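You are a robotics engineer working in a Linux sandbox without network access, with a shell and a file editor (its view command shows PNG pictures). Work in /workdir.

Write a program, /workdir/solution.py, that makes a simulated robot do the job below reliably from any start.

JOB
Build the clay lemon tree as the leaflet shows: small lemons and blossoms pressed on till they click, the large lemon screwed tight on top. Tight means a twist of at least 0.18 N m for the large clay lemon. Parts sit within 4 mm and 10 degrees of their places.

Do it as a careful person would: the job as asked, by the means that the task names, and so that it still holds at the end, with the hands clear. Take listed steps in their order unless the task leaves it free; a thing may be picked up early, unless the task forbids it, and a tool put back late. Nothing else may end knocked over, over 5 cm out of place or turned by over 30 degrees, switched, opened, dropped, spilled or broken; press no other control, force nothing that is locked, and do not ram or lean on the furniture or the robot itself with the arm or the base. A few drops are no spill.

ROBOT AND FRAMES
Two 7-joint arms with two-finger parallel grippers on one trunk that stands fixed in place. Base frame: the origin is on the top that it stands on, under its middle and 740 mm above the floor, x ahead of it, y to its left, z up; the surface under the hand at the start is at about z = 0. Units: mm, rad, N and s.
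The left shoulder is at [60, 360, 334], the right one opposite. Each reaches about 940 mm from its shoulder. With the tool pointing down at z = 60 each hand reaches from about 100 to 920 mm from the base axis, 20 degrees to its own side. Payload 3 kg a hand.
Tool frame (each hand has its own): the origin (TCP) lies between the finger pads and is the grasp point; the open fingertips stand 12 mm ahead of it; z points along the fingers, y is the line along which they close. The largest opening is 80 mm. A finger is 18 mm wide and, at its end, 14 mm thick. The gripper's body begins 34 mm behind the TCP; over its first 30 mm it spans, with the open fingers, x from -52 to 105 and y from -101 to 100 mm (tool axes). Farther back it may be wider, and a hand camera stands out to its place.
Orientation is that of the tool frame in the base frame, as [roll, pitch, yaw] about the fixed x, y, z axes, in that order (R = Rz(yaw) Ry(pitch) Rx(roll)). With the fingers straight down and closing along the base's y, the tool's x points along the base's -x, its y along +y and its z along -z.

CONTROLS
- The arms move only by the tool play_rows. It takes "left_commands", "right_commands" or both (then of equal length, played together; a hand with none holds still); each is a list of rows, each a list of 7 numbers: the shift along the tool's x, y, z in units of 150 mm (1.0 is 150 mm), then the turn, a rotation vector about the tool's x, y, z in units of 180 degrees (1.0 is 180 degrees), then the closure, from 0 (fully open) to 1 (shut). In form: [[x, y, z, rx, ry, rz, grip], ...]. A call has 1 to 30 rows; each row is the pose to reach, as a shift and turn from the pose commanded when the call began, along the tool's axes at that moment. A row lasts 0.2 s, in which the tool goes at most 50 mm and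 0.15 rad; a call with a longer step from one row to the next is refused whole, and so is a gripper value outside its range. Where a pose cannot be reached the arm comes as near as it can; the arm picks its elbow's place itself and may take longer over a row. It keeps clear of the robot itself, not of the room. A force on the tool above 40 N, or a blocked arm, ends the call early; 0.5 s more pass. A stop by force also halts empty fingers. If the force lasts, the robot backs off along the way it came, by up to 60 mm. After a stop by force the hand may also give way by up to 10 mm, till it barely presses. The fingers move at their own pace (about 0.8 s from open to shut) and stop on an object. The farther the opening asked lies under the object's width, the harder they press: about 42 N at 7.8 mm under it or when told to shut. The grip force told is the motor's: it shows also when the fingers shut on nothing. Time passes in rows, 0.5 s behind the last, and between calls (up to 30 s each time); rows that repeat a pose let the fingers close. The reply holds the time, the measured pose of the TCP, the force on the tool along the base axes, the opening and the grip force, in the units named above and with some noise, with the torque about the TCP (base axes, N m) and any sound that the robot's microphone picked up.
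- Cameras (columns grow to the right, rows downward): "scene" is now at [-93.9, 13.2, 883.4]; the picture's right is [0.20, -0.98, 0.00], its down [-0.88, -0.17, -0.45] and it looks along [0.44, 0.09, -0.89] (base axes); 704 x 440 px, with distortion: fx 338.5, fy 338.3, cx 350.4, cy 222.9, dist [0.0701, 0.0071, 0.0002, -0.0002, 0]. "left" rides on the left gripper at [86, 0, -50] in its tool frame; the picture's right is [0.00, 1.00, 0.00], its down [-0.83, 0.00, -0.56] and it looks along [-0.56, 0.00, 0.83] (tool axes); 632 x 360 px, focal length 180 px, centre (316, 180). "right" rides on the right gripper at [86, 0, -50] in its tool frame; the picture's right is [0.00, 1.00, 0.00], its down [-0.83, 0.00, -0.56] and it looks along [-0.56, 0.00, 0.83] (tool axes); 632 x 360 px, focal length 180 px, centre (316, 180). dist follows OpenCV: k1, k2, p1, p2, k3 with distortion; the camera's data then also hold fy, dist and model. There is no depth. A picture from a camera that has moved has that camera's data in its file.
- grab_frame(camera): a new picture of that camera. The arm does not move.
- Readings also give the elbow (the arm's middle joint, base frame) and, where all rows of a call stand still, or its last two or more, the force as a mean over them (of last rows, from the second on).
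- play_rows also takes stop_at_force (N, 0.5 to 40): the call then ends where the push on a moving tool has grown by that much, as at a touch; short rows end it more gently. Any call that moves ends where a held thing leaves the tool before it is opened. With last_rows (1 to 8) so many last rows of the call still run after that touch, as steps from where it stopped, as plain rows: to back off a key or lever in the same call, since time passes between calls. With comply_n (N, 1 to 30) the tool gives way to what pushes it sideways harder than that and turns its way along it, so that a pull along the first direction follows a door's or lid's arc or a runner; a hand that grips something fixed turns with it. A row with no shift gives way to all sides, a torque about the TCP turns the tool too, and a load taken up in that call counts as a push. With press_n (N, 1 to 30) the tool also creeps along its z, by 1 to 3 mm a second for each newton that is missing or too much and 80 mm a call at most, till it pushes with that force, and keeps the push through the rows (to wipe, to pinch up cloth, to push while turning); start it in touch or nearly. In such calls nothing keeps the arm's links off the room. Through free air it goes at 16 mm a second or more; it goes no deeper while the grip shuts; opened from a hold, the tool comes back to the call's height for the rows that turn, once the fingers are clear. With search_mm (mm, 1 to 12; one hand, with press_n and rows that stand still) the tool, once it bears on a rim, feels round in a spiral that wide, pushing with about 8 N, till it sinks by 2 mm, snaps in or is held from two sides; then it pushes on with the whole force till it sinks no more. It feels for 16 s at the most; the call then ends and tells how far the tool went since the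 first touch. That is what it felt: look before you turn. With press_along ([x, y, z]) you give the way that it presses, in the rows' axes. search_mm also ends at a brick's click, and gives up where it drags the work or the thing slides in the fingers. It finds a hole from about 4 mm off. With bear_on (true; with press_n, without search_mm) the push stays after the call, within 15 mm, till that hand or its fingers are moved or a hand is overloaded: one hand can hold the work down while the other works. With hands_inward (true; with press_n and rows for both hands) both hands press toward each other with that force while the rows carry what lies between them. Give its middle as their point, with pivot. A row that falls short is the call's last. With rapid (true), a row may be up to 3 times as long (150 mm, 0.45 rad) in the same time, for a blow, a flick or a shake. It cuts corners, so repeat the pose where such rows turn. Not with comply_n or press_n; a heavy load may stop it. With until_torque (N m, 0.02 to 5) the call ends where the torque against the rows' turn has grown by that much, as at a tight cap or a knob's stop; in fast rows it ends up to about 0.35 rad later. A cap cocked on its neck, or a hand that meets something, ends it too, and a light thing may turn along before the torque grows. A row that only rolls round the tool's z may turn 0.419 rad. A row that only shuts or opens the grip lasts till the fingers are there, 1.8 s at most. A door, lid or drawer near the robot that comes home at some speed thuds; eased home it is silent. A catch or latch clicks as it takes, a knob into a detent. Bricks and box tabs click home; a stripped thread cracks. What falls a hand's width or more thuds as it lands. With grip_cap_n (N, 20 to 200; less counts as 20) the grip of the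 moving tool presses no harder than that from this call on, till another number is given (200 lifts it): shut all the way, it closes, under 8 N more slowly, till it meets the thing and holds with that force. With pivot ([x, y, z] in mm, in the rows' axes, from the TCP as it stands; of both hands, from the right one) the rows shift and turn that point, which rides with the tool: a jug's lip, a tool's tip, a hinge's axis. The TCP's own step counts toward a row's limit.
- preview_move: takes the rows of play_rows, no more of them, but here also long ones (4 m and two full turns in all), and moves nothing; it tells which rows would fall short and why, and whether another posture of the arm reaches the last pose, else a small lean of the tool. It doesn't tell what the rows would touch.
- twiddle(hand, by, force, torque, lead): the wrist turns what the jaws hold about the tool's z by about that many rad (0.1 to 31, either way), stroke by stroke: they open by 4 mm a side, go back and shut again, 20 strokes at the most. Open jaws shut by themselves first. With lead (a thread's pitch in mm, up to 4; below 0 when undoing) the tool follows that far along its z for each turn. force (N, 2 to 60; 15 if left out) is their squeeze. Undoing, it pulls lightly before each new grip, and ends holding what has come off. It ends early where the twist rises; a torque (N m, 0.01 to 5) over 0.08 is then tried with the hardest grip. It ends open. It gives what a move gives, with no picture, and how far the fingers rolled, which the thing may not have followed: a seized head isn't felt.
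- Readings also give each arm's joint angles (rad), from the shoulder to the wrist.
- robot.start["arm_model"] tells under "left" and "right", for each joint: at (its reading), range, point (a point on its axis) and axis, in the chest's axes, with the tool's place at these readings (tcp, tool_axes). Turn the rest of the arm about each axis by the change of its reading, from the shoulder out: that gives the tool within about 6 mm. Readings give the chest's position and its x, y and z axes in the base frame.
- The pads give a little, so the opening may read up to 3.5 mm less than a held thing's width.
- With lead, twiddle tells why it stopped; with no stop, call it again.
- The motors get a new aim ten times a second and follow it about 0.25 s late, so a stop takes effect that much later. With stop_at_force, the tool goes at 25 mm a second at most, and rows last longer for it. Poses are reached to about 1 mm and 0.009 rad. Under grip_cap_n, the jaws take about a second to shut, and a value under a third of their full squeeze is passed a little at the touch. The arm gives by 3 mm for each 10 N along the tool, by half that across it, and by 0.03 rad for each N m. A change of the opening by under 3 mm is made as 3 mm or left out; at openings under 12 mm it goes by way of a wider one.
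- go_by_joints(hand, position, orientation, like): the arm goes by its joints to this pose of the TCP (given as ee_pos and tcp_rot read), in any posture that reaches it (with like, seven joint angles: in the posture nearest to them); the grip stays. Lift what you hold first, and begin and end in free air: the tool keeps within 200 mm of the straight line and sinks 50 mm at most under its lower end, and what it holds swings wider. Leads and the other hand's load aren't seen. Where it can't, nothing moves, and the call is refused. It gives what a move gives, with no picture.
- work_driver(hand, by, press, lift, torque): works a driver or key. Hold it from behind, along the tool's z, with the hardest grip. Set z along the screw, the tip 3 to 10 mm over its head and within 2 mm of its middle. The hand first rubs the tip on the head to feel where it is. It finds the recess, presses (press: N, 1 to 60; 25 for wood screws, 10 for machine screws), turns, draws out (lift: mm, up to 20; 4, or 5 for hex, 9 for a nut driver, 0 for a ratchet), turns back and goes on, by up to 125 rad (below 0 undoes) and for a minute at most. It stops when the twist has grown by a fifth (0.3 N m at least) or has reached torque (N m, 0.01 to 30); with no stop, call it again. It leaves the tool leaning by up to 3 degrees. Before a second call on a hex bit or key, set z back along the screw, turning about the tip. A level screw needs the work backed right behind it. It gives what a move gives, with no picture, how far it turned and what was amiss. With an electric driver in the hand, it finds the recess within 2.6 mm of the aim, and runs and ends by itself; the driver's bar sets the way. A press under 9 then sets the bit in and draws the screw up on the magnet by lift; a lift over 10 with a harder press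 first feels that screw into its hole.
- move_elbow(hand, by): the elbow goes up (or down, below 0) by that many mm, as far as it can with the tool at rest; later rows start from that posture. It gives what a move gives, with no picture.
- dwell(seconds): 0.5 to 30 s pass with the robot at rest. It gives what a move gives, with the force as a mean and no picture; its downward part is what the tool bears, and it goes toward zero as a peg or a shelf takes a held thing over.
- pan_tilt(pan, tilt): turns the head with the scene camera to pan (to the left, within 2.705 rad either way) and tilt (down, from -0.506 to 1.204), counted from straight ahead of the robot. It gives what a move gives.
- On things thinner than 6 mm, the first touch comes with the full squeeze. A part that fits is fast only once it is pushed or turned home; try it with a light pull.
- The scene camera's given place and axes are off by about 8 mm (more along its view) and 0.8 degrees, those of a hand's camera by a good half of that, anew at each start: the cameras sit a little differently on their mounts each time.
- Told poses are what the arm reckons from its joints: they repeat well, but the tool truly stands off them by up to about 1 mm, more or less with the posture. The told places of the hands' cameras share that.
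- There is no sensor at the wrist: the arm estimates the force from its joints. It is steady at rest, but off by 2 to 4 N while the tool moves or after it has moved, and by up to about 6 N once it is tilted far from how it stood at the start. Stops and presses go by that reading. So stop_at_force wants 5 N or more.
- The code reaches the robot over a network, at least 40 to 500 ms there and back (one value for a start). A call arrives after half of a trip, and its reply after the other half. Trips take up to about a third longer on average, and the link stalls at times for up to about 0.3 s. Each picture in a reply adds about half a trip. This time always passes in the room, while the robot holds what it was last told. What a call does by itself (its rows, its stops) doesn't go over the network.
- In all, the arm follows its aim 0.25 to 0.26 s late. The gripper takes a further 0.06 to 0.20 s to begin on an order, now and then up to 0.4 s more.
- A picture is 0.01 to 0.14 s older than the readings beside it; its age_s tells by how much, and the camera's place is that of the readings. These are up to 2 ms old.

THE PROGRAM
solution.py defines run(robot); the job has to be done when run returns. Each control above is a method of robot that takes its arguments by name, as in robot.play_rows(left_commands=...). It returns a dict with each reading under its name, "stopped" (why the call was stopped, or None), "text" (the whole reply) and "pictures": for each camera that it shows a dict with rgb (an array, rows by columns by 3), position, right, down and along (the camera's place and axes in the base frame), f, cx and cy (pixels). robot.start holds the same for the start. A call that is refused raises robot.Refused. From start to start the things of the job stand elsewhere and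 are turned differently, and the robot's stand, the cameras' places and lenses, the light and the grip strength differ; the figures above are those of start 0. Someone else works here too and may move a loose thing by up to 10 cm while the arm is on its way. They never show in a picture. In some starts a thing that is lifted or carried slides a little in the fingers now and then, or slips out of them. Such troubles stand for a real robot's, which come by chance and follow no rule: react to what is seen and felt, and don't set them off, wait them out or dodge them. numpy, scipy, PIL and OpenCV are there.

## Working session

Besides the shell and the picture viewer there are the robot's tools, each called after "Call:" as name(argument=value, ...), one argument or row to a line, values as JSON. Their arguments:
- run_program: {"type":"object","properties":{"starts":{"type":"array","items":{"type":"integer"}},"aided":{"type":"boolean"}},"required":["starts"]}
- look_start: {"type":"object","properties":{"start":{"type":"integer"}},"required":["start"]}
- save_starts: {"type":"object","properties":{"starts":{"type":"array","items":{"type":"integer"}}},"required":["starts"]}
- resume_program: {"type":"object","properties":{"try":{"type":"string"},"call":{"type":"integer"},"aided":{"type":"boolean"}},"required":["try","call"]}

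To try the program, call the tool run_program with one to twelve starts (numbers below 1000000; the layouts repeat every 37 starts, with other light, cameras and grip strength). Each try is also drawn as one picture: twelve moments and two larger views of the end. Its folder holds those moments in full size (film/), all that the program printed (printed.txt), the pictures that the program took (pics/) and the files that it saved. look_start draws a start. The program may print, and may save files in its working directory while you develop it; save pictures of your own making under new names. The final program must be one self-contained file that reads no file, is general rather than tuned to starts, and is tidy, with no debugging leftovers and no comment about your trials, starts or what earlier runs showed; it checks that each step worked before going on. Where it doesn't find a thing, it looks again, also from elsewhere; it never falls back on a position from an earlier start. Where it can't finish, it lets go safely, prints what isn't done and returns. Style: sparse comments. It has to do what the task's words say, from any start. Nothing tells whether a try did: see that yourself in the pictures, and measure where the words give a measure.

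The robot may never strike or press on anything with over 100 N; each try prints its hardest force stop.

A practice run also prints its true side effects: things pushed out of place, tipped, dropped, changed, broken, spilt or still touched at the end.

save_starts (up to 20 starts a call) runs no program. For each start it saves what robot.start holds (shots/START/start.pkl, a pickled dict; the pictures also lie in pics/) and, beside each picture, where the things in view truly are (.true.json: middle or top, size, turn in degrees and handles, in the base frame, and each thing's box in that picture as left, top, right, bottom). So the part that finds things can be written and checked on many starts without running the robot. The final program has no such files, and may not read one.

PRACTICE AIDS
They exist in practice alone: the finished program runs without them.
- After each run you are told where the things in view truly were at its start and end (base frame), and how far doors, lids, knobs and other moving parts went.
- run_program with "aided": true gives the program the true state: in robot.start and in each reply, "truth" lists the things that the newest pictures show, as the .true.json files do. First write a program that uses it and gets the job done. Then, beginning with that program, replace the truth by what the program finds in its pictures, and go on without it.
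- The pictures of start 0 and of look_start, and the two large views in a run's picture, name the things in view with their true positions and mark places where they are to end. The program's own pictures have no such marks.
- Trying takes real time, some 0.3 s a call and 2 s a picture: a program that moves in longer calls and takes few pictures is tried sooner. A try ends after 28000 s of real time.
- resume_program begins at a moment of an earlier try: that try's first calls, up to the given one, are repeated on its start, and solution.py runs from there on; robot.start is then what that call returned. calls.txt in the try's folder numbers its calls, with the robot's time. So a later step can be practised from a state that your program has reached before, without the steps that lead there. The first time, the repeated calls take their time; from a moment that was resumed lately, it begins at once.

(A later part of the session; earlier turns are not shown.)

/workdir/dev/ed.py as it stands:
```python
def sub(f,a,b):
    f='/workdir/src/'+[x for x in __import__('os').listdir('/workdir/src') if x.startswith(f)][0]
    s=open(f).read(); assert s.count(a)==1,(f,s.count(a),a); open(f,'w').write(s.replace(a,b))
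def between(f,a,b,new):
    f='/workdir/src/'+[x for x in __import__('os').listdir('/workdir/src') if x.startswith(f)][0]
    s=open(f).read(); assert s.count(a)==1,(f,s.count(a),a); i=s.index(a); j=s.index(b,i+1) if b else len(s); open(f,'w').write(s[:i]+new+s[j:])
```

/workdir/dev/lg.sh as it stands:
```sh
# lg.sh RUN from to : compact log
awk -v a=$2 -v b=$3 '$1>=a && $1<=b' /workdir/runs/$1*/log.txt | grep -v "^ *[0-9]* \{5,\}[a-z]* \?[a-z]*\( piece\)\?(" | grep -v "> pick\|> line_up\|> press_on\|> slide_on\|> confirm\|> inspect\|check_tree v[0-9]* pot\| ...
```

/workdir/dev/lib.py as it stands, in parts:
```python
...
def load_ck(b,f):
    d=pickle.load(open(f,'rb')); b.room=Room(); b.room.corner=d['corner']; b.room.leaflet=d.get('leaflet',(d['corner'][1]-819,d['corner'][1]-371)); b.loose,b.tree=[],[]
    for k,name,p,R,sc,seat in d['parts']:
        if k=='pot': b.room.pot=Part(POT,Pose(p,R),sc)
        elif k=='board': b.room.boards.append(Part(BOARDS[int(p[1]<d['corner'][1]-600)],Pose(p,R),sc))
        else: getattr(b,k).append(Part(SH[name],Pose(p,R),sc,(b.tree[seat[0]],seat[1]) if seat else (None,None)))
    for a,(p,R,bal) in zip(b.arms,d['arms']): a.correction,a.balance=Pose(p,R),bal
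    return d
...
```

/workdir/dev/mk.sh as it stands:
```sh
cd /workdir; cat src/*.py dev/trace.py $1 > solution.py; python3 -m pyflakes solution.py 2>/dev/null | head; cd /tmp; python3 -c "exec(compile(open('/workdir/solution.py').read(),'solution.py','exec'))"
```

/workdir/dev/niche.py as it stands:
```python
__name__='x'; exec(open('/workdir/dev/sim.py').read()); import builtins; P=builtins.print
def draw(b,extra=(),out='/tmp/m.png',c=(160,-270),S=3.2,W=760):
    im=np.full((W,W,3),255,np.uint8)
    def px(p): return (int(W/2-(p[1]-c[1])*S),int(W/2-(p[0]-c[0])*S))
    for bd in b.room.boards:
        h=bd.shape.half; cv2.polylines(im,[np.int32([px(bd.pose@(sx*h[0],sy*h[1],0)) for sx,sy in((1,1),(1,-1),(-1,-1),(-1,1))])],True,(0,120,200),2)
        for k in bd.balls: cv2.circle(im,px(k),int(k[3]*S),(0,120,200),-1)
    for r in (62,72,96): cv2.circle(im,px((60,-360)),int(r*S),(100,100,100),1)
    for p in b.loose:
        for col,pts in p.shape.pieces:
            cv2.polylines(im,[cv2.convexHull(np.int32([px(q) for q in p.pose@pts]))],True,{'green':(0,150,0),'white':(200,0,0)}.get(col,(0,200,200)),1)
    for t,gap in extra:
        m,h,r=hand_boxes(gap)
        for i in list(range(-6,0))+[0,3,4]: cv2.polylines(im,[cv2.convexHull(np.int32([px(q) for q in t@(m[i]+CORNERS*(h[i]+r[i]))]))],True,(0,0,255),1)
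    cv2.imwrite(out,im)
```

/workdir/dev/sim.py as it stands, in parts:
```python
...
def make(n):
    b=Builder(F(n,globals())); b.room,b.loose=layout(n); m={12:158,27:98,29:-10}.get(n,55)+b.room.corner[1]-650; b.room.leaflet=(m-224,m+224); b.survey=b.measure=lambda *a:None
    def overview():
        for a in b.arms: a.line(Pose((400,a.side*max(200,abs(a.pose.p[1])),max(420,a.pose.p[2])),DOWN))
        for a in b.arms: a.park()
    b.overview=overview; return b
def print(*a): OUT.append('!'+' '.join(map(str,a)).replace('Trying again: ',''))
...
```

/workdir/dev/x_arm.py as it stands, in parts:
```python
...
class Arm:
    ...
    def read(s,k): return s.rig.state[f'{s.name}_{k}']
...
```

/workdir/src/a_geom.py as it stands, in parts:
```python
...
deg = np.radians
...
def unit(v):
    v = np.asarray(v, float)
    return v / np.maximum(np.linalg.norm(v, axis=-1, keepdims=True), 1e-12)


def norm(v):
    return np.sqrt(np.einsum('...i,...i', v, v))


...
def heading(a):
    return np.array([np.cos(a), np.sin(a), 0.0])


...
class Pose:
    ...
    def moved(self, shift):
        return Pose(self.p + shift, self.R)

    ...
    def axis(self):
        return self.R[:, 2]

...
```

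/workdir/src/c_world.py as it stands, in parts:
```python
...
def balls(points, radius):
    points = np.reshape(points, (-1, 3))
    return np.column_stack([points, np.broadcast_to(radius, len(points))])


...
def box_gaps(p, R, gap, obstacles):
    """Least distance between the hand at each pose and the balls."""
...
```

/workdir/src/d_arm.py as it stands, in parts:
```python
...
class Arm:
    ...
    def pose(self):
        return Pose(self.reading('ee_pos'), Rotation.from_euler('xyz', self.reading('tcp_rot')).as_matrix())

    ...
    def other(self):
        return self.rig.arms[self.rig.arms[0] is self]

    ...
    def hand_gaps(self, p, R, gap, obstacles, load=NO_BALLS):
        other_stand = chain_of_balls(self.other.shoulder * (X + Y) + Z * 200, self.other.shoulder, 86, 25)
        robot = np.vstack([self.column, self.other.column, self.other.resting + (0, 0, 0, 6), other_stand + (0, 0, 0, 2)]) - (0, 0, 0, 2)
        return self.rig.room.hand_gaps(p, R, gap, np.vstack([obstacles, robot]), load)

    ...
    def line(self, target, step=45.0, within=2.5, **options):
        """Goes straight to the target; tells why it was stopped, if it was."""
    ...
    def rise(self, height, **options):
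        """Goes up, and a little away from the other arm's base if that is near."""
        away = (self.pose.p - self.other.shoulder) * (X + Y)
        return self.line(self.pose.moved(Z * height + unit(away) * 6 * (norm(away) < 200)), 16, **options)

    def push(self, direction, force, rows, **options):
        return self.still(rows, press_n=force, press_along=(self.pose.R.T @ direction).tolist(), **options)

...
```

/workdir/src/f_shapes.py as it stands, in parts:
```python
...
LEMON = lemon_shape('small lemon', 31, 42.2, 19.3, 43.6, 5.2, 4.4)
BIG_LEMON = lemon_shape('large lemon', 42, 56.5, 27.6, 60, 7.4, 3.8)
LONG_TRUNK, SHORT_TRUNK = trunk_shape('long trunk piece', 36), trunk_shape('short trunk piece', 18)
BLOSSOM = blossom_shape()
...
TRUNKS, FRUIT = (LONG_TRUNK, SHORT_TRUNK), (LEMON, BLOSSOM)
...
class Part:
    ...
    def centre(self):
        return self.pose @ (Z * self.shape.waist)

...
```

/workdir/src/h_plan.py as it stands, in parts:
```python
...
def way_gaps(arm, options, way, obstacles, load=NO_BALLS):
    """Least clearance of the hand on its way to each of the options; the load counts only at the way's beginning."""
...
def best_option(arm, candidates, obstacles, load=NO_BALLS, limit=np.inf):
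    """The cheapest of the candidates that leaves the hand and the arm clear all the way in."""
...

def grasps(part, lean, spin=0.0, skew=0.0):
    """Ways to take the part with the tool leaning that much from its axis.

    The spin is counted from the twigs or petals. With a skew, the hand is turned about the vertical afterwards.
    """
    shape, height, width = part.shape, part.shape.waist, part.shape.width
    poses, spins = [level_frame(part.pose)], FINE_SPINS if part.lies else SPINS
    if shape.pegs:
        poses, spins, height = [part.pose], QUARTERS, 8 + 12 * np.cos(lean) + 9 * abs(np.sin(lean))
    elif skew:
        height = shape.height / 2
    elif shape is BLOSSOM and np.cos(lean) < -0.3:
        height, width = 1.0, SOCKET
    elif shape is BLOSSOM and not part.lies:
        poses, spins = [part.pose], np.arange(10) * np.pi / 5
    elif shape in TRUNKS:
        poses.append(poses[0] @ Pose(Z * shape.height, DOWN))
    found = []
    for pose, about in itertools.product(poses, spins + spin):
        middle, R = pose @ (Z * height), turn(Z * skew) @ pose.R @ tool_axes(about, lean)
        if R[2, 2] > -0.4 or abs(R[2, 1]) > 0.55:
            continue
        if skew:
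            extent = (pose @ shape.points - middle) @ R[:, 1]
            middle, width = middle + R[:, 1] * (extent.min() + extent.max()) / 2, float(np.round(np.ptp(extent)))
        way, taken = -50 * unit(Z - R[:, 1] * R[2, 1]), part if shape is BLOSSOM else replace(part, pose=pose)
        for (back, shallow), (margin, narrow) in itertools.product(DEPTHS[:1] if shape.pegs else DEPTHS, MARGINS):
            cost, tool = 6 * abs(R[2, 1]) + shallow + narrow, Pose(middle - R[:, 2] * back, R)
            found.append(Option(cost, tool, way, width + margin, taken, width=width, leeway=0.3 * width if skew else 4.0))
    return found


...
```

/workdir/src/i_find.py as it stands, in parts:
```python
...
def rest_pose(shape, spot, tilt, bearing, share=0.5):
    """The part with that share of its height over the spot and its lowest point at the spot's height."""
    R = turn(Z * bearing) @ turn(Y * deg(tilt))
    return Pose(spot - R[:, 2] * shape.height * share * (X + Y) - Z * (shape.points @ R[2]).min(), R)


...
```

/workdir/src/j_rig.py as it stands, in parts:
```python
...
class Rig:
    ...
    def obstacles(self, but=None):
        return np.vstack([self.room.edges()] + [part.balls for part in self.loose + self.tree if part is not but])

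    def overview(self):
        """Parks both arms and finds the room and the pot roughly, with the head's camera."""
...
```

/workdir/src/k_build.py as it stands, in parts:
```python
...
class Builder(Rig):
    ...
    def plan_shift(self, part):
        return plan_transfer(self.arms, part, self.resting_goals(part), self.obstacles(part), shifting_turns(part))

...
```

View /tmp/m.png

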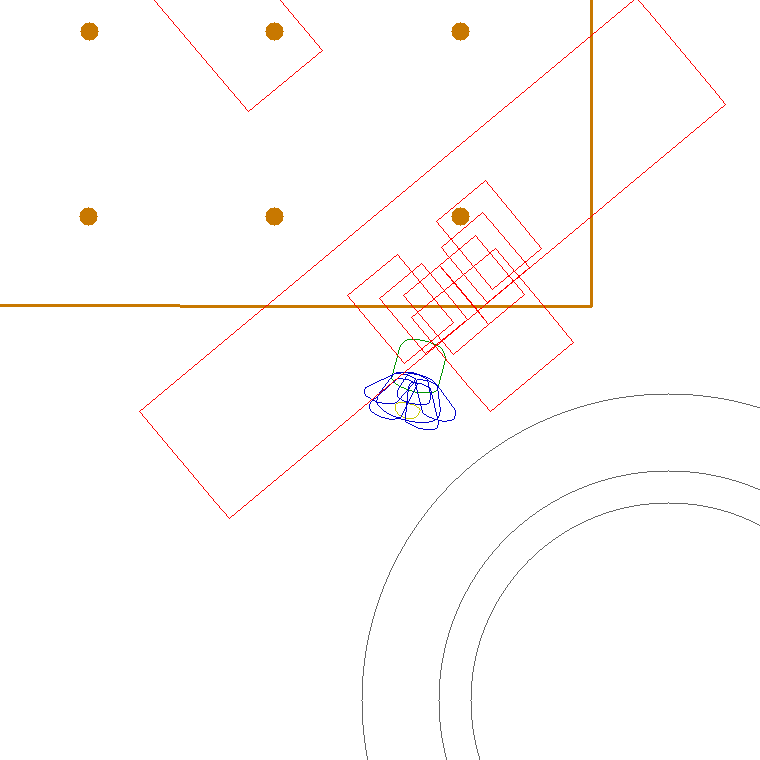

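```bash
cd /workdir; cat dev/dbg.py; cat > /tmp/n2.py <<'E'
exec(open('/workdir/dev/niche.py').read())
b=make(4); b.overview(); d=load_ck(b,'/workdir/runs/036_start41/ck10.pkl')
part=[p for p in b.loose if p.shape is BLOSSOM][0]; obs=b.obstacles(part); around=np.vstack([obs,part.balls-(0,0,0,4)])
for arm in b.arms:
  for skew in range(15,91,15):
    row=[]
    for lean in range(-165,181,15):
        g=grasps(part,deg(lean),0.0,deg(skew))
        if not g: continue
        mx=-99
        for gap in {c.gap for c in g}:
            gr=[c for c in g if c.gap==gap]; mx=max(mx,way_gaps(arm,gr,np.array([c.way for c in gr]),around).max())
        if mx>-3: row.append(f'{lean}:{mx:.0f}/{best_option(arm,g,around).cost:.0f}')
    P(arm.name,skew,*row)
E
time python3 /tmp/n2.py
```

```text
# run the planning sim; at the first 'no grasp' print why
__name__='x'; exec(open('/workdir/dev/sim.py').read()); import builtins; P=builtins.print
n=int(sys.argv[1]); b=make(n); f=f'/tmp/dbg{n}.pkl'
def dump(b,f,shape):
    pickle.dump(dict(corner=b.room.corner,leaflet=b.room.leaflet,shape=shape.name,arms=[(a.correction.p,a.correction.R,a.balance) for a in b.arms],
        parts=[(k,p.shape.name,p.pose.p,p.pose.R,p.score,(b.tree.index(p.seat[0]),p.seat[1]) if p.seat[0] else None) for k,ps in(('loose',b.loose),('tree',b.tree),('pot',[b.room.pot]),('board',b.room.boards)) for p in ps]),open(f,'wb'))
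if os.path.exists(f) and not os.environ.get('NEW'): b.overview(); shape=SH[load_ck(b,f)['shape']]
else:
    class Stop(Exception): pass
    _f=Builder.fetch
    def fetch(s,shape):
        try: return _f(s,shape)
        except Trouble: dump(s,f,shape); raise Stop(shape)
    Builder.fetch=fetch
    try: b.build(); P('ok',OUT); sys.exit()
    except Stop as e: shape=e.args[0]
    P(' '.join(OUT))
P('pot',b.room.pot.pose.p.round(),'tree',len(b.tree),'corner',b.room.corner.round())
for p in [p for p in b.loose if p.shape is shape]:
    P(p.shape.name,p.centre.round(),p.pose.axis.round(2),'near',[(o.shape.name,(o.centre-p.centre).round()[:2].tolist()) for o in b.loose if o is not p and norm(o.centre-p.centre)<70],'wall',b.room.wall_distance(p.centre[None]).round())
    obs=np.vstack([b.obstacles(p),p.balls-(0,0,0,4)])
    for lean,skew in itertools.product(ALL_LEANS,deg(eval(os.environ.get('SK','[0]')))):
        g=grasps(p,lean,0,skew)
        if not g: continue
        a=b.arms[0]; G=np.array([[b.room.hand_gaps(c.tool.p[None],c.tool.R[None],c.gap,balls(Z*2e3,0))[0]]+[box_gaps(c.tool.p[None],c.tool.R[None],c.gap,o)[0] for o in(np.vstack([k.column for k in b.arms])-(0,0,0,2),b.obstacles(p),p.balls-(0,0,0,4))] for c in g]); gp=G[G.min(1).argmax()]
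        if gp.min()<-8: continue
        os_=[best_option(a,g,obs) for a in b.arms]; o=min(os_,key=lambda o:o.cost); pl=sh=-1
        if o is not NOTHING:
            held=replace(p,pose=o.tool.inv()@o.part.pose); pl=best_option(o.arm,placings(held,b.goals(shape),o.width+8),b.obstacles(p),held.balls).cost
            sh=best_option(o.arm,placings(held,b.resting_goals(p),o.width+8),b.obstacles(p),held.balls).cost
        P('  ',round(np.degrees(lean)),round(np.degrees(skew)),'room/robot/obst/self',np.minimum(gp,99).round().astype(int),[round(float(o.cost),1) for o in os_],'mount',round(pl,1),'shift',round(sh,1))
left 15 -90:1/inf 105:-1/inf
left 30 -90:1/inf
left 45 -90:2/6
left 60 -90:-1/inf
left 75
left 90
right 15 -90:1/inf 105:-1/inf
right 30 -90:1/inf
right 45 -90:2/inf
right 60 -90:-1/inf
right 75
right 90
real	0m2.206s
user	0m2.348s
sys	0m0.060s
```

```bash
cd /workdir; cat > /tmp/n2.py <<'E'
exec(open('/workdir/dev/niche.py').read())
b=make(4); b.overview(); d=load_ck(b,'/workdir/runs/036_start41/ck10.pkl')
p=part=[p for p in b.loose if p.shape is BLOSSOM][0]; obs=b.obstacles(part); around=np.vstack([obs,part.balls-(0,0,0,4)])
for skew in (30,45,53,60,75):
    for lean in (-135,-120,-112,-105,-97,-90,-82,-75,75,90,105,120,135):
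        g=grasps(part,deg(lean),0.0,deg(skew))
        if not g: continue
        G=np.array([[b.room.hand_gaps(c.tool.p[None],c.tool.R[None],c.gap,balls(Z*2e3,0))[0]]+[box_gaps(c.tool.p[None],c.tool.R[None],c.gap,o)[0] for o in(np.vstack([k.column for k in b.arms])-(0,0,0,2),b.obstacles(p),p.balls-(0,0,0,4))] for c in g]); i=G.min(1).argmax()
        if G[i].min()>-5: P(skew,lean,np.minimum(G[i],99).round(1),g[i].tool.p.round(),g[i].tool.axis.round(2),g[i].tool.R[:,0].round(2),g[i].gap)
E
time python3 /tmp/n2.py
```

```text
30 -97 [-3.2  2.7 -3.2  7.9] [ 164. -279.   18.] [-0.52  0.13 -0.84] [ 0.84  0.26 -0.48] 34.0
30 -90 [ 3.9  0.6  0.6 12.9] [ 163. -277.   18.] [-0.36 -0.1  -0.93] [ 0.9   0.24 -0.37] 44.0
30 -82 [-3.1 -1.5 15.8  7.3] [ 161. -276.   17.] [-0.15 -0.31 -0.94] [ 0.93  0.29 -0.25] 33.0
45 -97 [-0.3 11.2  1.9 12.9] [ 163. -277.   18.] [-0.42 -0.24 -0.87] [ 0.76  0.44 -0.48] 45.0
45 -90 [1.9 2.5 9.5 7.5] [ 162. -277.   18.] [-0.32 -0.19 -0.93] [ 0.8   0.46 -0.37] 34.0
45 -82 [-4.7 -4.8 21.9 13. ] [ 159. -276.   17.] [-0.07 -0.34 -0.94] [ 0.82  0.52 -0.25] 46.0
53 -97 [-0.3 12.4 11.   7. ] [ 162. -277.   18.] [-0.38 -0.3  -0.87] [ 0.69  0.54 -0.48] 34.0
53 -90 [ 0.4  3.8 12.7  7.5] [ 162. -278.   18.] [-0.37 -0.13 -0.92] [ 0.73  0.57 -0.37] 34.0
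60 -97 [-1.3 12.2  5.   7.2] [ 163. -278.   18.] [-0.43 -0.25 -0.87] [ 0.61  0.63 -0.48] 34.0
60 -90 [-0.8  2.1 11.9 12.6] [ 160. -276.   18.] [-0.17 -0.36 -0.92] [ 0.65  0.66 -0.37] 46.0
75 -97 [-3.6 14.1  0.4  6.4] [ 163. -278.   18.] [-0.46 -0.28 -0.84] [ 0.41  0.78 -0.48] 32.0
75 -90 [-3.5  5.6  0.7  6.5] [ 163. -279.   18.] [-0.4  -0.18 -0.9 ] [ 0.46  0.8  -0.37] 32.0
75 -82 [-4.1 -3.5  2.4  6.5] [ 162. -280.   18.] [-0.34 -0.07 -0.94] [ 0.51  0.82 -0.25] 32.0
75 105 [-4.3 -4.4 -1.4  6.2] [ 164. -277.   17.] [-0.51 -0.39 -0.77] [-0.34 -0.73  0.59] 32.0
75 120 [-4.4  6.2  8.5 12.4] [ 161. -274.   15.] [-0.29 -0.74 -0.61] [-0.36 -0.5   0.78] 45.0
real	0m4.884s
user	0m5.031s
sys	0m0.048s
```

```bash
cd /workdir; grep -n "(171 -314 31) z(-0.78" runs/036_start41/log.txt | head -3 | cut -c1-200; L=$(grep -n "(171 -314 31) z(-0.78" runs/036_start41/log.txt | head -1 | cut -d: -f1); sed -n "$((L-3)),$((L+12))p" runs/036_start41/log.txt | cut -c1-420; tail -3 runs/036_start41/calls.txt | cut -c1-300; ls runs/036_start41/film
```

```text
575:1016   approach opt[left c41.4 (171 -314 31) z(-0.78 -0.28 -0.56) x(-0.5 -0.2 0.8) g0 lean124] 
1001  > inspect blossom(154.3 -282.2 6.3) t68 h-150 y169.2 s0.70
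1011  < inspect v188 blossom(154.4 -281.9 6.3) t68 h-150 y-175.2 s0.70 err(1.0 -0.2 -0.2) dtilt 2
1011  > shove blossom(154.4 -281.9 6.3) t68 h-150 y-175.2 s0.70
1016   approach opt[left c41.4 (171 -314 31) z(-0.78 -0.28 -0.56) x(-0.5 -0.2 0.8) g0 lean124] 
1017   . play_rows l {'stop_at_force': 8} (171.5 -314.6 30.6) F (-0 -3 4) gap 0.0
1018   . play_rows l {'stop_at_force': 10} (165.1 -306.6 30.7) F (-2 -2 2) gap 0.0 left hand out of reach, approached as far as the arm can: row 4 (row 4: the arm would meet the robot's body; short by 5.0 mm and 0.0 rad)
1019   . play_rows l {'stop_at_force': 10} (165.0 -306.7 30.6) F (-2 -2 2) gap 0.0 left hand out of reach, approached as far as the arm can: row 1 (row 1: the arm would meet the robot's body; short by 4.0 mm and 0.0 rad)
1020   . play_rows l {'stop_at_force': 10} (165.0 -306.7 30.6) F (-2 -2 2) gap 0.0 left hand out of reach, approached as far as the arm can: row 1 (row 1: the arm would meet the robot's body; short by 4.0 mm and 0.0 rad)
1021   . play_rows l {'stop_at_force': 10} (165.0 -306.7 30.6) F (-2 -2 2) gap 0.0 left hand out of reach, approached as far as the arm can: row 1 (row 1: the arm would meet the robot's body; short by 4.0 mm and 0.0 rad)
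1022   . play_rows l  (165.0 -306.7 30.6) F (-1 -2 2) gap 0.0 left hand out of reach, approached as far as the arm can: row 1 (row 1: the arm would meet the robot's body; short by 13.0 mm and 0.0 rad)
1023   . play_rows l  (165.0 -306.7 30.6) F (-2 -2 2) gap 0.0 left hand out of reach, approached as far as the arm can: row 1 (row 1: the arm would meet the robot's body; short by 13.0 mm and 0.0 rad)
1024   . play_rows l  (165.0 -306.7 30.6) F (-2 -2 2) gap 0.0 left hand out of reach, approached as far as the arm can: row 1 (row 1: the arm would meet the robot's body; short by 13.0 mm and 0.0 rad)
1025   . play_rows l  (165.0 -306.7 30.6) F (-2 -2 2) gap 0.0 left hand out of reach, approached as far as the arm can: row 1 (row 1: the arm would meet the robot's body; short by 13.0 mm and 0.0 rad)
1025  ! shove Trouble('the left arm fell short')
1025 ! add Trouble('the left arm fell short')
1025 > free_hands
987 2209.9 s play_rows
988 2211.0 s play_rows
989 2215.2 s go_by_joints
00_0s.png
01_45s.png
02_113s.png
03_188s.png
04_296s.png
05_456s.png
06_776s.png
07_959s.png
08_1198s.png
09_1476s.png
10_1829s.png
11_2215s.png
```

```bash
cd /workdir; python3 - <<'E'
exec(open('dev/ed.py').read())
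between('h_',"    elif part.shape in (LEMON, BIG_LEMON):\n        turns +=","    return [(cost + rare","""    else:
        awkward = 3.0 * (part.shape not in (LEMON, BIG_LEMON))
        turns += [((6.0 if skew % 30 else 3.0) + awkward * np.sin(deg(2 * skew)) ** 2, 0.0, skew) for skew in range(-75, 91, 15) if skew]
""")
between('d_',"    def rise(self, height, **options):","    def push(self",'''    def rise(self, height, **options):
        """Goes up; near the other arm's base, it slants away from that as much as it has to."""
        away = (self.pose.p - self.other.shoulder) * (X + Y)
        *steep, last = [self.pose.moved(Z * height + unit(away) * slant) for slant in ((6, height / 2, height * 1.5) if norm(away) < 200 else (0,))]
        return self.line(next(filter(self.can_follow, steep), last), 16, **options)

''')
E
cat > /tmp/n3.py <<'E'
exec(open('/workdir/dev/niche.py').read())
for n,f in ((4,'/workdir/runs/036_start41/ck10.pkl'),(4,'/workdir/runs/035_start41/ck10.pkl'),(4,'/workdir/runs/033_start41/ck10.pkl')):
    if not os.path.exists(f): continue
    b=make(n); b.overview(); d=load_ck(b,f)
    for p in [p for p in b.loose if p.shape is BLOSSOM]:
        t=time.time(); o=b.plan_shift(p); P(f[-22:],p.centre.round(),round(time.time()-t),o.cost,o.tool and (o.tool.p.round(),o.tool.axis.round(2),o.tool.R[:,0].round(2),o.gap))
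E
python3 /tmp/n3.py; grep -n "> shove" runs/03[35]_start{51,68}/log.txt 2>/dev/null | cut -c1-150; grep -B12 "> shove" runs/035_start51/log.txt | grep "> add"; grep -B12 "> shove" runs/033_start68/log.txt | grep "> add"
```

```text
s/036_start41/ck10.pkl [ 152. -279.   14.] 7 34.1528935809411 (array([ 161., -278.,   16.]), array([-0.32, -0.19, -0.93]), array([ 0.8 ,  0.46, -0.37]), 38.0)
s/035_start41/ck10.pkl [ 152. -279.   14.] 7 38.01061373876889 (array([ 162., -277.,   18.]), array([-0.32, -0.19, -0.93]), array([ 0.8 ,  0.46, -0.37]), 34.0)
s/033_start41/ck10.pkl [ 152. -279.   13.] 6 37.95213374228457 (array([ 162., -278.,   18.]), array([-0.32, -0.19, -0.93]), array([ 0.8 ,  0.46, -0.37]), 34.0)
runs/033_start51/log.txt:329: 421  > shove blossom(178.2 -309.1 6.7) t68 h-168 y125.5 s0.59
runs/033_start51/log.txt:372: 511  > shove blossom(177.9 -310.3 6.6) t68 h-165 y126.0 s0.63
runs/033_start51/log.txt:405: 590  > shove blossom(177.8 -310.1 6.7) t68 h-164 y128.9 s0.60
runs/033_start51/log.txt:438: 669  > shove blossom(178.0 -310.1 6.8) t68 h-165 y-109.1 s0.57
runs/033_start51/log.txt:471: 748  > shove blossom(178.0 -310.2 6.7) t68 h-166 y127.4 s0.61
runs/033_start51/log.txt:504: 827  > shove blossom(177.9 -309.9 6.7) t68 h-165 y127.4 s0.59
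runs/035_start51/log.txt:347: 497  > shove blossom(178.2 -309.1 6.6) t68 h-168 y124.8 s0.59
runs/035_start51/log.txt:377: 575  > shove blossom(171.9 -287.6 6.3) t68 h-173 y151.3 s0.49
```

```bash
cd /workdir; awk '$1<=497' runs/035_start51/log.txt | grep "> add" | tail -1; cat > /tmp/n2.py <<'E'
exec(open('/workdir/dev/niche.py').read())
b=make(14); b.overview(); d=load_ck(b,'/workdir/runs/035_start51/ck10.pkl')
p=part=min([p for p in b.loose if p.shape is BLOSSOM],key=lambda p:norm(p.centre-(160,-310,0))); obs=b.obstacles(part); around=np.vstack([obs,part.balls-(0,0,0,4)])
P(p.centre,p.pose.axis)
o=b.plan_shift(p); P(o.cost,o.tool and (o.tool.p.round(),o.tool.axis.round(2),o.tool.R[:,0].round(2),o.gap))
for skew in (-15,0,15,30,45,60,75):
    for lean in (-135,-120,-112,-105,-97,-90,-82,-75,75,90,105,120,135):
        g=grasps(part,deg(lean),0.0,deg(skew))
        if not g: continue
        G=np.array([[b.room.hand_gaps(c.tool.p[None],c.tool.R[None],c.gap,balls(Z*2e3,0))[0]]+[box_gaps(c.tool.p[None],c.tool.R[None],c.gap,o)[0] for o in(np.vstack([k.column for k in b.arms])-(0,0,0,2),b.obstacles(p),p.balls-(0,0,0,4))] for c in g]); i=G.min(1).argmax()
        if G[i].min()>-7: P(skew,lean,np.minimum(G[i],99).round(1),g[i].tool.p.round(),g[i].tool.axis.round(2),g[i].tool.R[:,0].round(2),g[i].gap)
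draw(b)
E
time python3 /tmp/n2.py
```

```text
 455 > add blossom 10
[ 161.81744738 -311.82564176   15.58576491] [-0.89409098 -0.17596631  0.41187035]
inf None
-15 -97 [-4.1  1.3  9.6 11.9] [ 174. -313.   19.] [-0.52  0.04 -0.85] [ 0.85 -0.06 -0.52] 45.0
-15 -90 [-1.1  1.2  5.1  6.3] [ 173. -311.   20.] [-0.41 -0.23 -0.88] [ 0.91 -0.06 -0.41] 34.0
-15 -82 [-3.7 -3.9 14.8  7.9] [ 172. -310.   21.] [-0.27 -0.36 -0.89] [ 0.96 -0.01 -0.29] 37.0
-15 105 [-3.8 -4.  -2.7 11.9] [ 175. -311.   19.] [-0.64 -0.21 -0.74] [-0.77  0.12  0.63] 45.0
-15 120 [-4.9 -3.5  8.5  8.6] [ 176. -314.   16.] [-0.78  0.28 -0.56] [-0.6  -0.09  0.8 ] 37.0
0 -97 [-1.2 -0.9 -2.4 11.4] [ 166. -310.   23.] [-0.48 -0.23 -0.85] [ 0.84  0.15 -0.52] 44
0 -90 [-4.4 -2.7  3.8  5.7] [ 164. -307.   22.] [-0.25 -0.56 -0.79] [ 0.89  0.18 -0.41] 33
15 -97 [-4.1  7.9  1.9 12.2] [ 173. -307.   19.] [-0.47 -0.23 -0.85] [ 0.77  0.38 -0.52] 45.0
15 -90 [-0.6 -0.8 14.4 12.1] [ 172. -308.   20.] [-0.42 -0.06 -0.9 ] [ 0.82  0.4  -0.41] 45.0
15 120 [-5.  10.8  0.9  8.3] [ 174. -304.   16.] [-0.62 -0.55 -0.56] [-0.59 -0.14  0.8 ] 37.0
30 -90 [-4.1  2.4  1.   7.6] [ 173. -308.   20.] [-0.54  0.04 -0.84] [ 0.69  0.6  -0.41] 34.0
30 -82 [-5.7 -4.7 17.7  7.7] [ 172. -309.   21.] [-0.5   0.22 -0.84] [ 0.76  0.57 -0.3 ] 34.0
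30 105 [-5.8 -6.5  8.7  9.6] [ 174. -306.   19.] [-0.7  -0.12 -0.71] [-0.52 -0.59  0.62] 38.0
30 120 [-5.1  1.6 -3.  12.8] [ 168. -308.   12.] [-0.61 -0.53 -0.58] [-0.44 -0.38  0.81] 44.0
45 -97 [-4.6  0.3 -3.5  9.9] [ 170. -305.   19.] [-0.29 -0.43 -0.85] [ 0.48  0.71 -0.52] 38.0
45 -82 [-5.5 -3.7 -4.1  7.4] [ 170. -308.   18.] [-0.45  0.   -0.89] [ 0.58  0.76 -0.29] 35.0
45 -75 [-5.4 -5.9 12.7  7.5] [ 172. -310.   21.] [-0.46  0.18 -0.87] [ 0.65  0.74 -0.19] 35.0
45 105 [-5.4  5.9  5.2  7.4] [ 173. -306.   19.] [-0.64 -0.3  -0.71] [-0.35 -0.7   0.62] 35.0
60 -90 [-5.9 -0.4  1.7  8.7] [ 172. -307.   20.] [-0.49 -0.24 -0.84] [ 0.29  0.86 -0.41] 38.0
60 -82 [-6.5 -0.3 -3.8  7.1] [ 172. -309.   20.] [-0.54 -0.05 -0.84] [ 0.37  0.88 -0.3 ] 35.0
60 90 [-5.9 -0.4  9.3  8.7] [ 172. -307.   20.] [-0.49 -0.24 -0.84] [-0.29 -0.86  0.41] 38.0
60 105 [-5.8 -4.7 -1.8 12.3] [ 170. -306.   17.] [-0.44 -0.51 -0.74] [-0.19 -0.76  0.63] 45.0
60 120 [-6.5 -5.5  1.7  7.2] [ 168. -303.   16.] [-0.15 -0.8  -0.58] [-0.25 -0.53  0.81] 35.0
real	0m13.911s
user	0m14.058s
sys	0m0.052s
```

```bash
cd /workdir; python3 - <<'E'
exec(open('dev/ed.py').read())
sub('h_',"""    elif skew:
        height = shape.height / 2
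    elif shape is BLOSSOM and np.cos(lean) < -0.3:""","""    elif shape is BLOSSOM and np.cos(lean) < -0.3:""")
sub('h_',"    elif shape in TRUNKS:\n        poses.append","    elif shape in TRUNKS and not skew:\n        poses.append")
sub('h_',"""            extent = (pose @ shape.points - middle) @ R[:, 1]
            middle, width = middle + R[:, 1] * (extent.min() + extent.max()) / 2, float(np.round(np.ptp(extent)))
""","""            middle, width = pinch(pose @ shape.points, R[:, 1])
""")
sub('h_',"def grasps(part, lean",'''def pinch(points, across):
    """The middle between the places where jaws that close in that direction meet the points, and their opening then."""
    extent = points @ across
    contacts = [points[np.abs(extent - end) < 0.4].mean(0) for end in (extent.min(), extent.max())]
    return np.mean(contacts, 0), float(np.round(np.ptp(extent)))


def grasps(part, lean''')
E
python3 /tmp/n3.py; cat > /tmp/n4.py <<'E'
exec(open('/workdir/dev/lib.py').read())
for s,t in ((LEMON,85),(LEMON,98),(BIG_LEMON,85),(BIG_LEMON,98),(BLOSSOM,68),(LONG_TRUNK,90),(LONG_TRUNK,87),(SHORT_TRUNK,90)):
    pose=rest_pose(s,np.zeros(3),t,0.)
    print(s.name,t,*[f"{k}:{(pinch(pose@s.points,heading(deg(90+k)))[0]-pose@(Z*s.height/2)).round().astype(int).tolist()}" for k in range(15,91,15)])
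E
python3 /tmp/n4.py
```

```text
s/036_start41/ck10.pkl [ 152. -279.   14.] 8 35.2846863791375 (array([ 156., -278.,   22.]), array([-0.49, -0.13, -0.86]), array([ 0.87, -0.02, -0.49]), 37.0)
s/035_start41/ck10.pkl [ 152. -279.   14.] 8 36.004587141400066 (array([ 167., -276.,   18.]), array([-0.68, -0.18, -0.71]), array([-0.69, -0.18,  0.7 ]), 44.0)
s/033_start41/ck10.pkl [ 152. -279.   13.] 7 29.198321294922508 (array([ 164., -277.,   17.]), array([-0.36, -0.1 , -0.93]), array([ 0.9 ,  0.24, -0.37]), 44.0)
small lemon 85 15:[-3, 0, -1] 30:[-2, 0, 0] 45:[-1, 1, 0] 60:[0, 2, 0] 75:[0, 2, 1] 90:[0, 0, 2]
small lemon 98 15:[-3, 0, 0] 30:[-2, 0, 1] 45:[-1, 1, 0] 60:[0, 2, 0] 75:[0, 2, -1] 90:[0, 0, -2]
large lemon 85 15:[-2, 0, 0] 30:[-2, 0, 0] 45:[0, 3, 0] 60:[1, 3, 0] 75:[0, 1, 0] 90:[0, 0, 1]
large lemon 98 15:[-2, 0, 0] 30:[-2, 0, 0] 45:[0, 2, 0] 60:[1, 3, -1] 75:[0, 1, -1] 90:[0, 0, 0]
blossom 68 15:[8, 0, 6] 30:[0, -4, 2] 45:[1, -3, -2] 60:[2, -2, -4] 75:[1, -3, -3] 90:[1, 0, -3]
long trunk piece 90 15:[0, 0, 0] 30:[0, 0, 0] 45:[0, 0, 0] 60:[0, 0, 0] 75:[0, 0, 0] 90:[0, 0, 0]
long trunk piece 87 15:[0, 0, 0] 30:[0, 0, 0] 45:[0, 0, 0] 60:[0, 0, 0] 75:[0, 0, 0] 90:[0, 0, 0]
short trunk piece 90 15:[0, 0, 0] 30:[0, 0, 0] 45:[0, 0, 0] 60:[0, 0, 0] 75:[0, 0, 0] 90:[0, 0, 0]
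```

```bash
cd /workdir; N=$(grep "! add" runs/036_start0/log.txt | head -1 | awk '{print $1}'); sh dev/lg.sh 036_start0 $((N-32)) $((N+22)) 190 | grep -v "fit <genexpr>\|in_place"; for d in runs/036_*; do echo $(basename $d) $(tail -1 $d/calls.txt) $(grep -c "> put_down" $d/log.txt) $(grep -c FAILED $d/log.txt) $(tail -1 $d/printed.txt); done
```

```text
 618 < inspect v106 sl(420.8 -132.4 28.2) t101 s0.64 err(0.6 -0.5 -0.2) dtilt -3
 621 approach opt[left c9.7 (423 -151 31) z(0.14 -0.06 -0.99) g47 lean-105] 
 623 fit pick v107 sl(421.0 -132.3 27.9) t100 s0.63 d (0.1 0.0 -0.1) rot (-0.8 0.1 -0.2)
 624 . l {saf: 8} (423.2 -150.4 30.8) F (0 0 1) gap 47.9
 625 . l {grip_cap_n: 35} (423.2 -150.4 30.8) F (0 0 1) gap 30.0
 626 > put_down left
 628 approach opt[left c5.5 (349 -267 31) z(-0.26 -0.09 -0.96) g39 lean-104] 
 630 truth held err(-0.6 0.2 -0.3) dtilt -2
 630 fit hold v108 sl(358.9 -256.7 73.3) t90 s0.46 d (-1.5 -1.7 -1.3) rot (0.0 -0.3 0.2)
 631 . l {saf: 6} (348.8 -267.0 30.6) F (-0 2 4) gap 30.0
 640 < inspect v110 sl(356.3 -254.2 28.4) t101 s0.77 err(-0.6 -0.2 -0.2) dtilt -3
 643 approach opt[left c14.6 (342 -268 28) z(0.14 0.13 -0.98) g47 lean-90] 
 645 fit pick v111 sl(356.6 -254.0 28.1) t101 s0.60 d (0.3 0.3 -0.4) rot (0.5 0.1 -0.1)
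 646 . l {saf: 8} (342.0 -267.6 28.3) F (0 0 1) gap 48.0
 647 . l {grip_cap_n: 35} (342.0 -267.5 28.3) F (0 0 1) gap 29.7
 648 approach opt[left c9.5 (233 56 179) z(0.97 -0.26 0.05) g39 lean-90] FAILED
 648 ! line_up Trouble(the sl cannot be brought to its place in this grasp)
 648 ! press_on Trouble(the sl cannot be brought to its place in this grasp)
 648 ! add Trouble(the sl cannot be brought to its place in this grasp)
 648 > free_hands
 648 > put_down left
 650 approach opt[left c3.7 (362 -298 29) z(-0.00 -0.01 -1.00) g39 lean-90] 
 652 truth held err(-0.8 0.1 -0.4) dtilt -3
 652 fit hold v112 sl(373.6 -286.8 72.9) t90 s0.44 d (-1.4 -1.8 -1.8) rot (0.2 -0.2 -0.0)
 653 . l {saf: 6} (361.9 -298.0 28.5) F (1 1 1) gap 29.5
 655 > survey
036_start0 828 1518.3 s go_by_joints 6 1 real 2091 cpu 189 calls 834 looks 149 []
036_start23 707 1347.2 s go_by_joints 2 1 real 1936 cpu 134 calls 709 looks 119 []
036_start25 612 1122.9 s go_by_joints 0 0 real 1507 cpu 77 calls 611 looks 109 []
036_start26 689 1183.1 s go_by_joints 2 0 real 1590 cpu 95 calls 688 looks 122 []
036_start27 724 1443.2 s go_by_joints 2 1 real 1979 cpu 113 calls 736 looks 123 []
036_start28 842 1575.5 s go_by_joints 4 11 real 2157 cpu 253 calls 897 looks 134 []
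036_start32 822 1434.3 s go_by_joints 5 0 real 2096 cpu 258 calls 823 looks 147 ['stopped (right hand): the held thing left the tool; the commanded pose is now the measured one']
036_start33 746 1320.0 s go_by_joints 4 0 real 1938 cpu 215 calls 748 looks 126 []
036_start41 989 2215.2 s go_by_joints 2 7 real 2626 cpu 563 calls 1054 looks 189 []
036_start7 652 1093.2 s go_by_joints 1 0 real 1589 cpu 118 calls 652 looks 111 []
```

```bash
cd /workdir; sh dev/mk.sh; df -h /workdir | tail -1; free -m | head -2; nproc
```

```text
/dev/vda        252G  4.8G   77G   6% /
               total        used        free      shared  buff/cache   available
Mem:            3984         427        3458          13         344        3557
2
```

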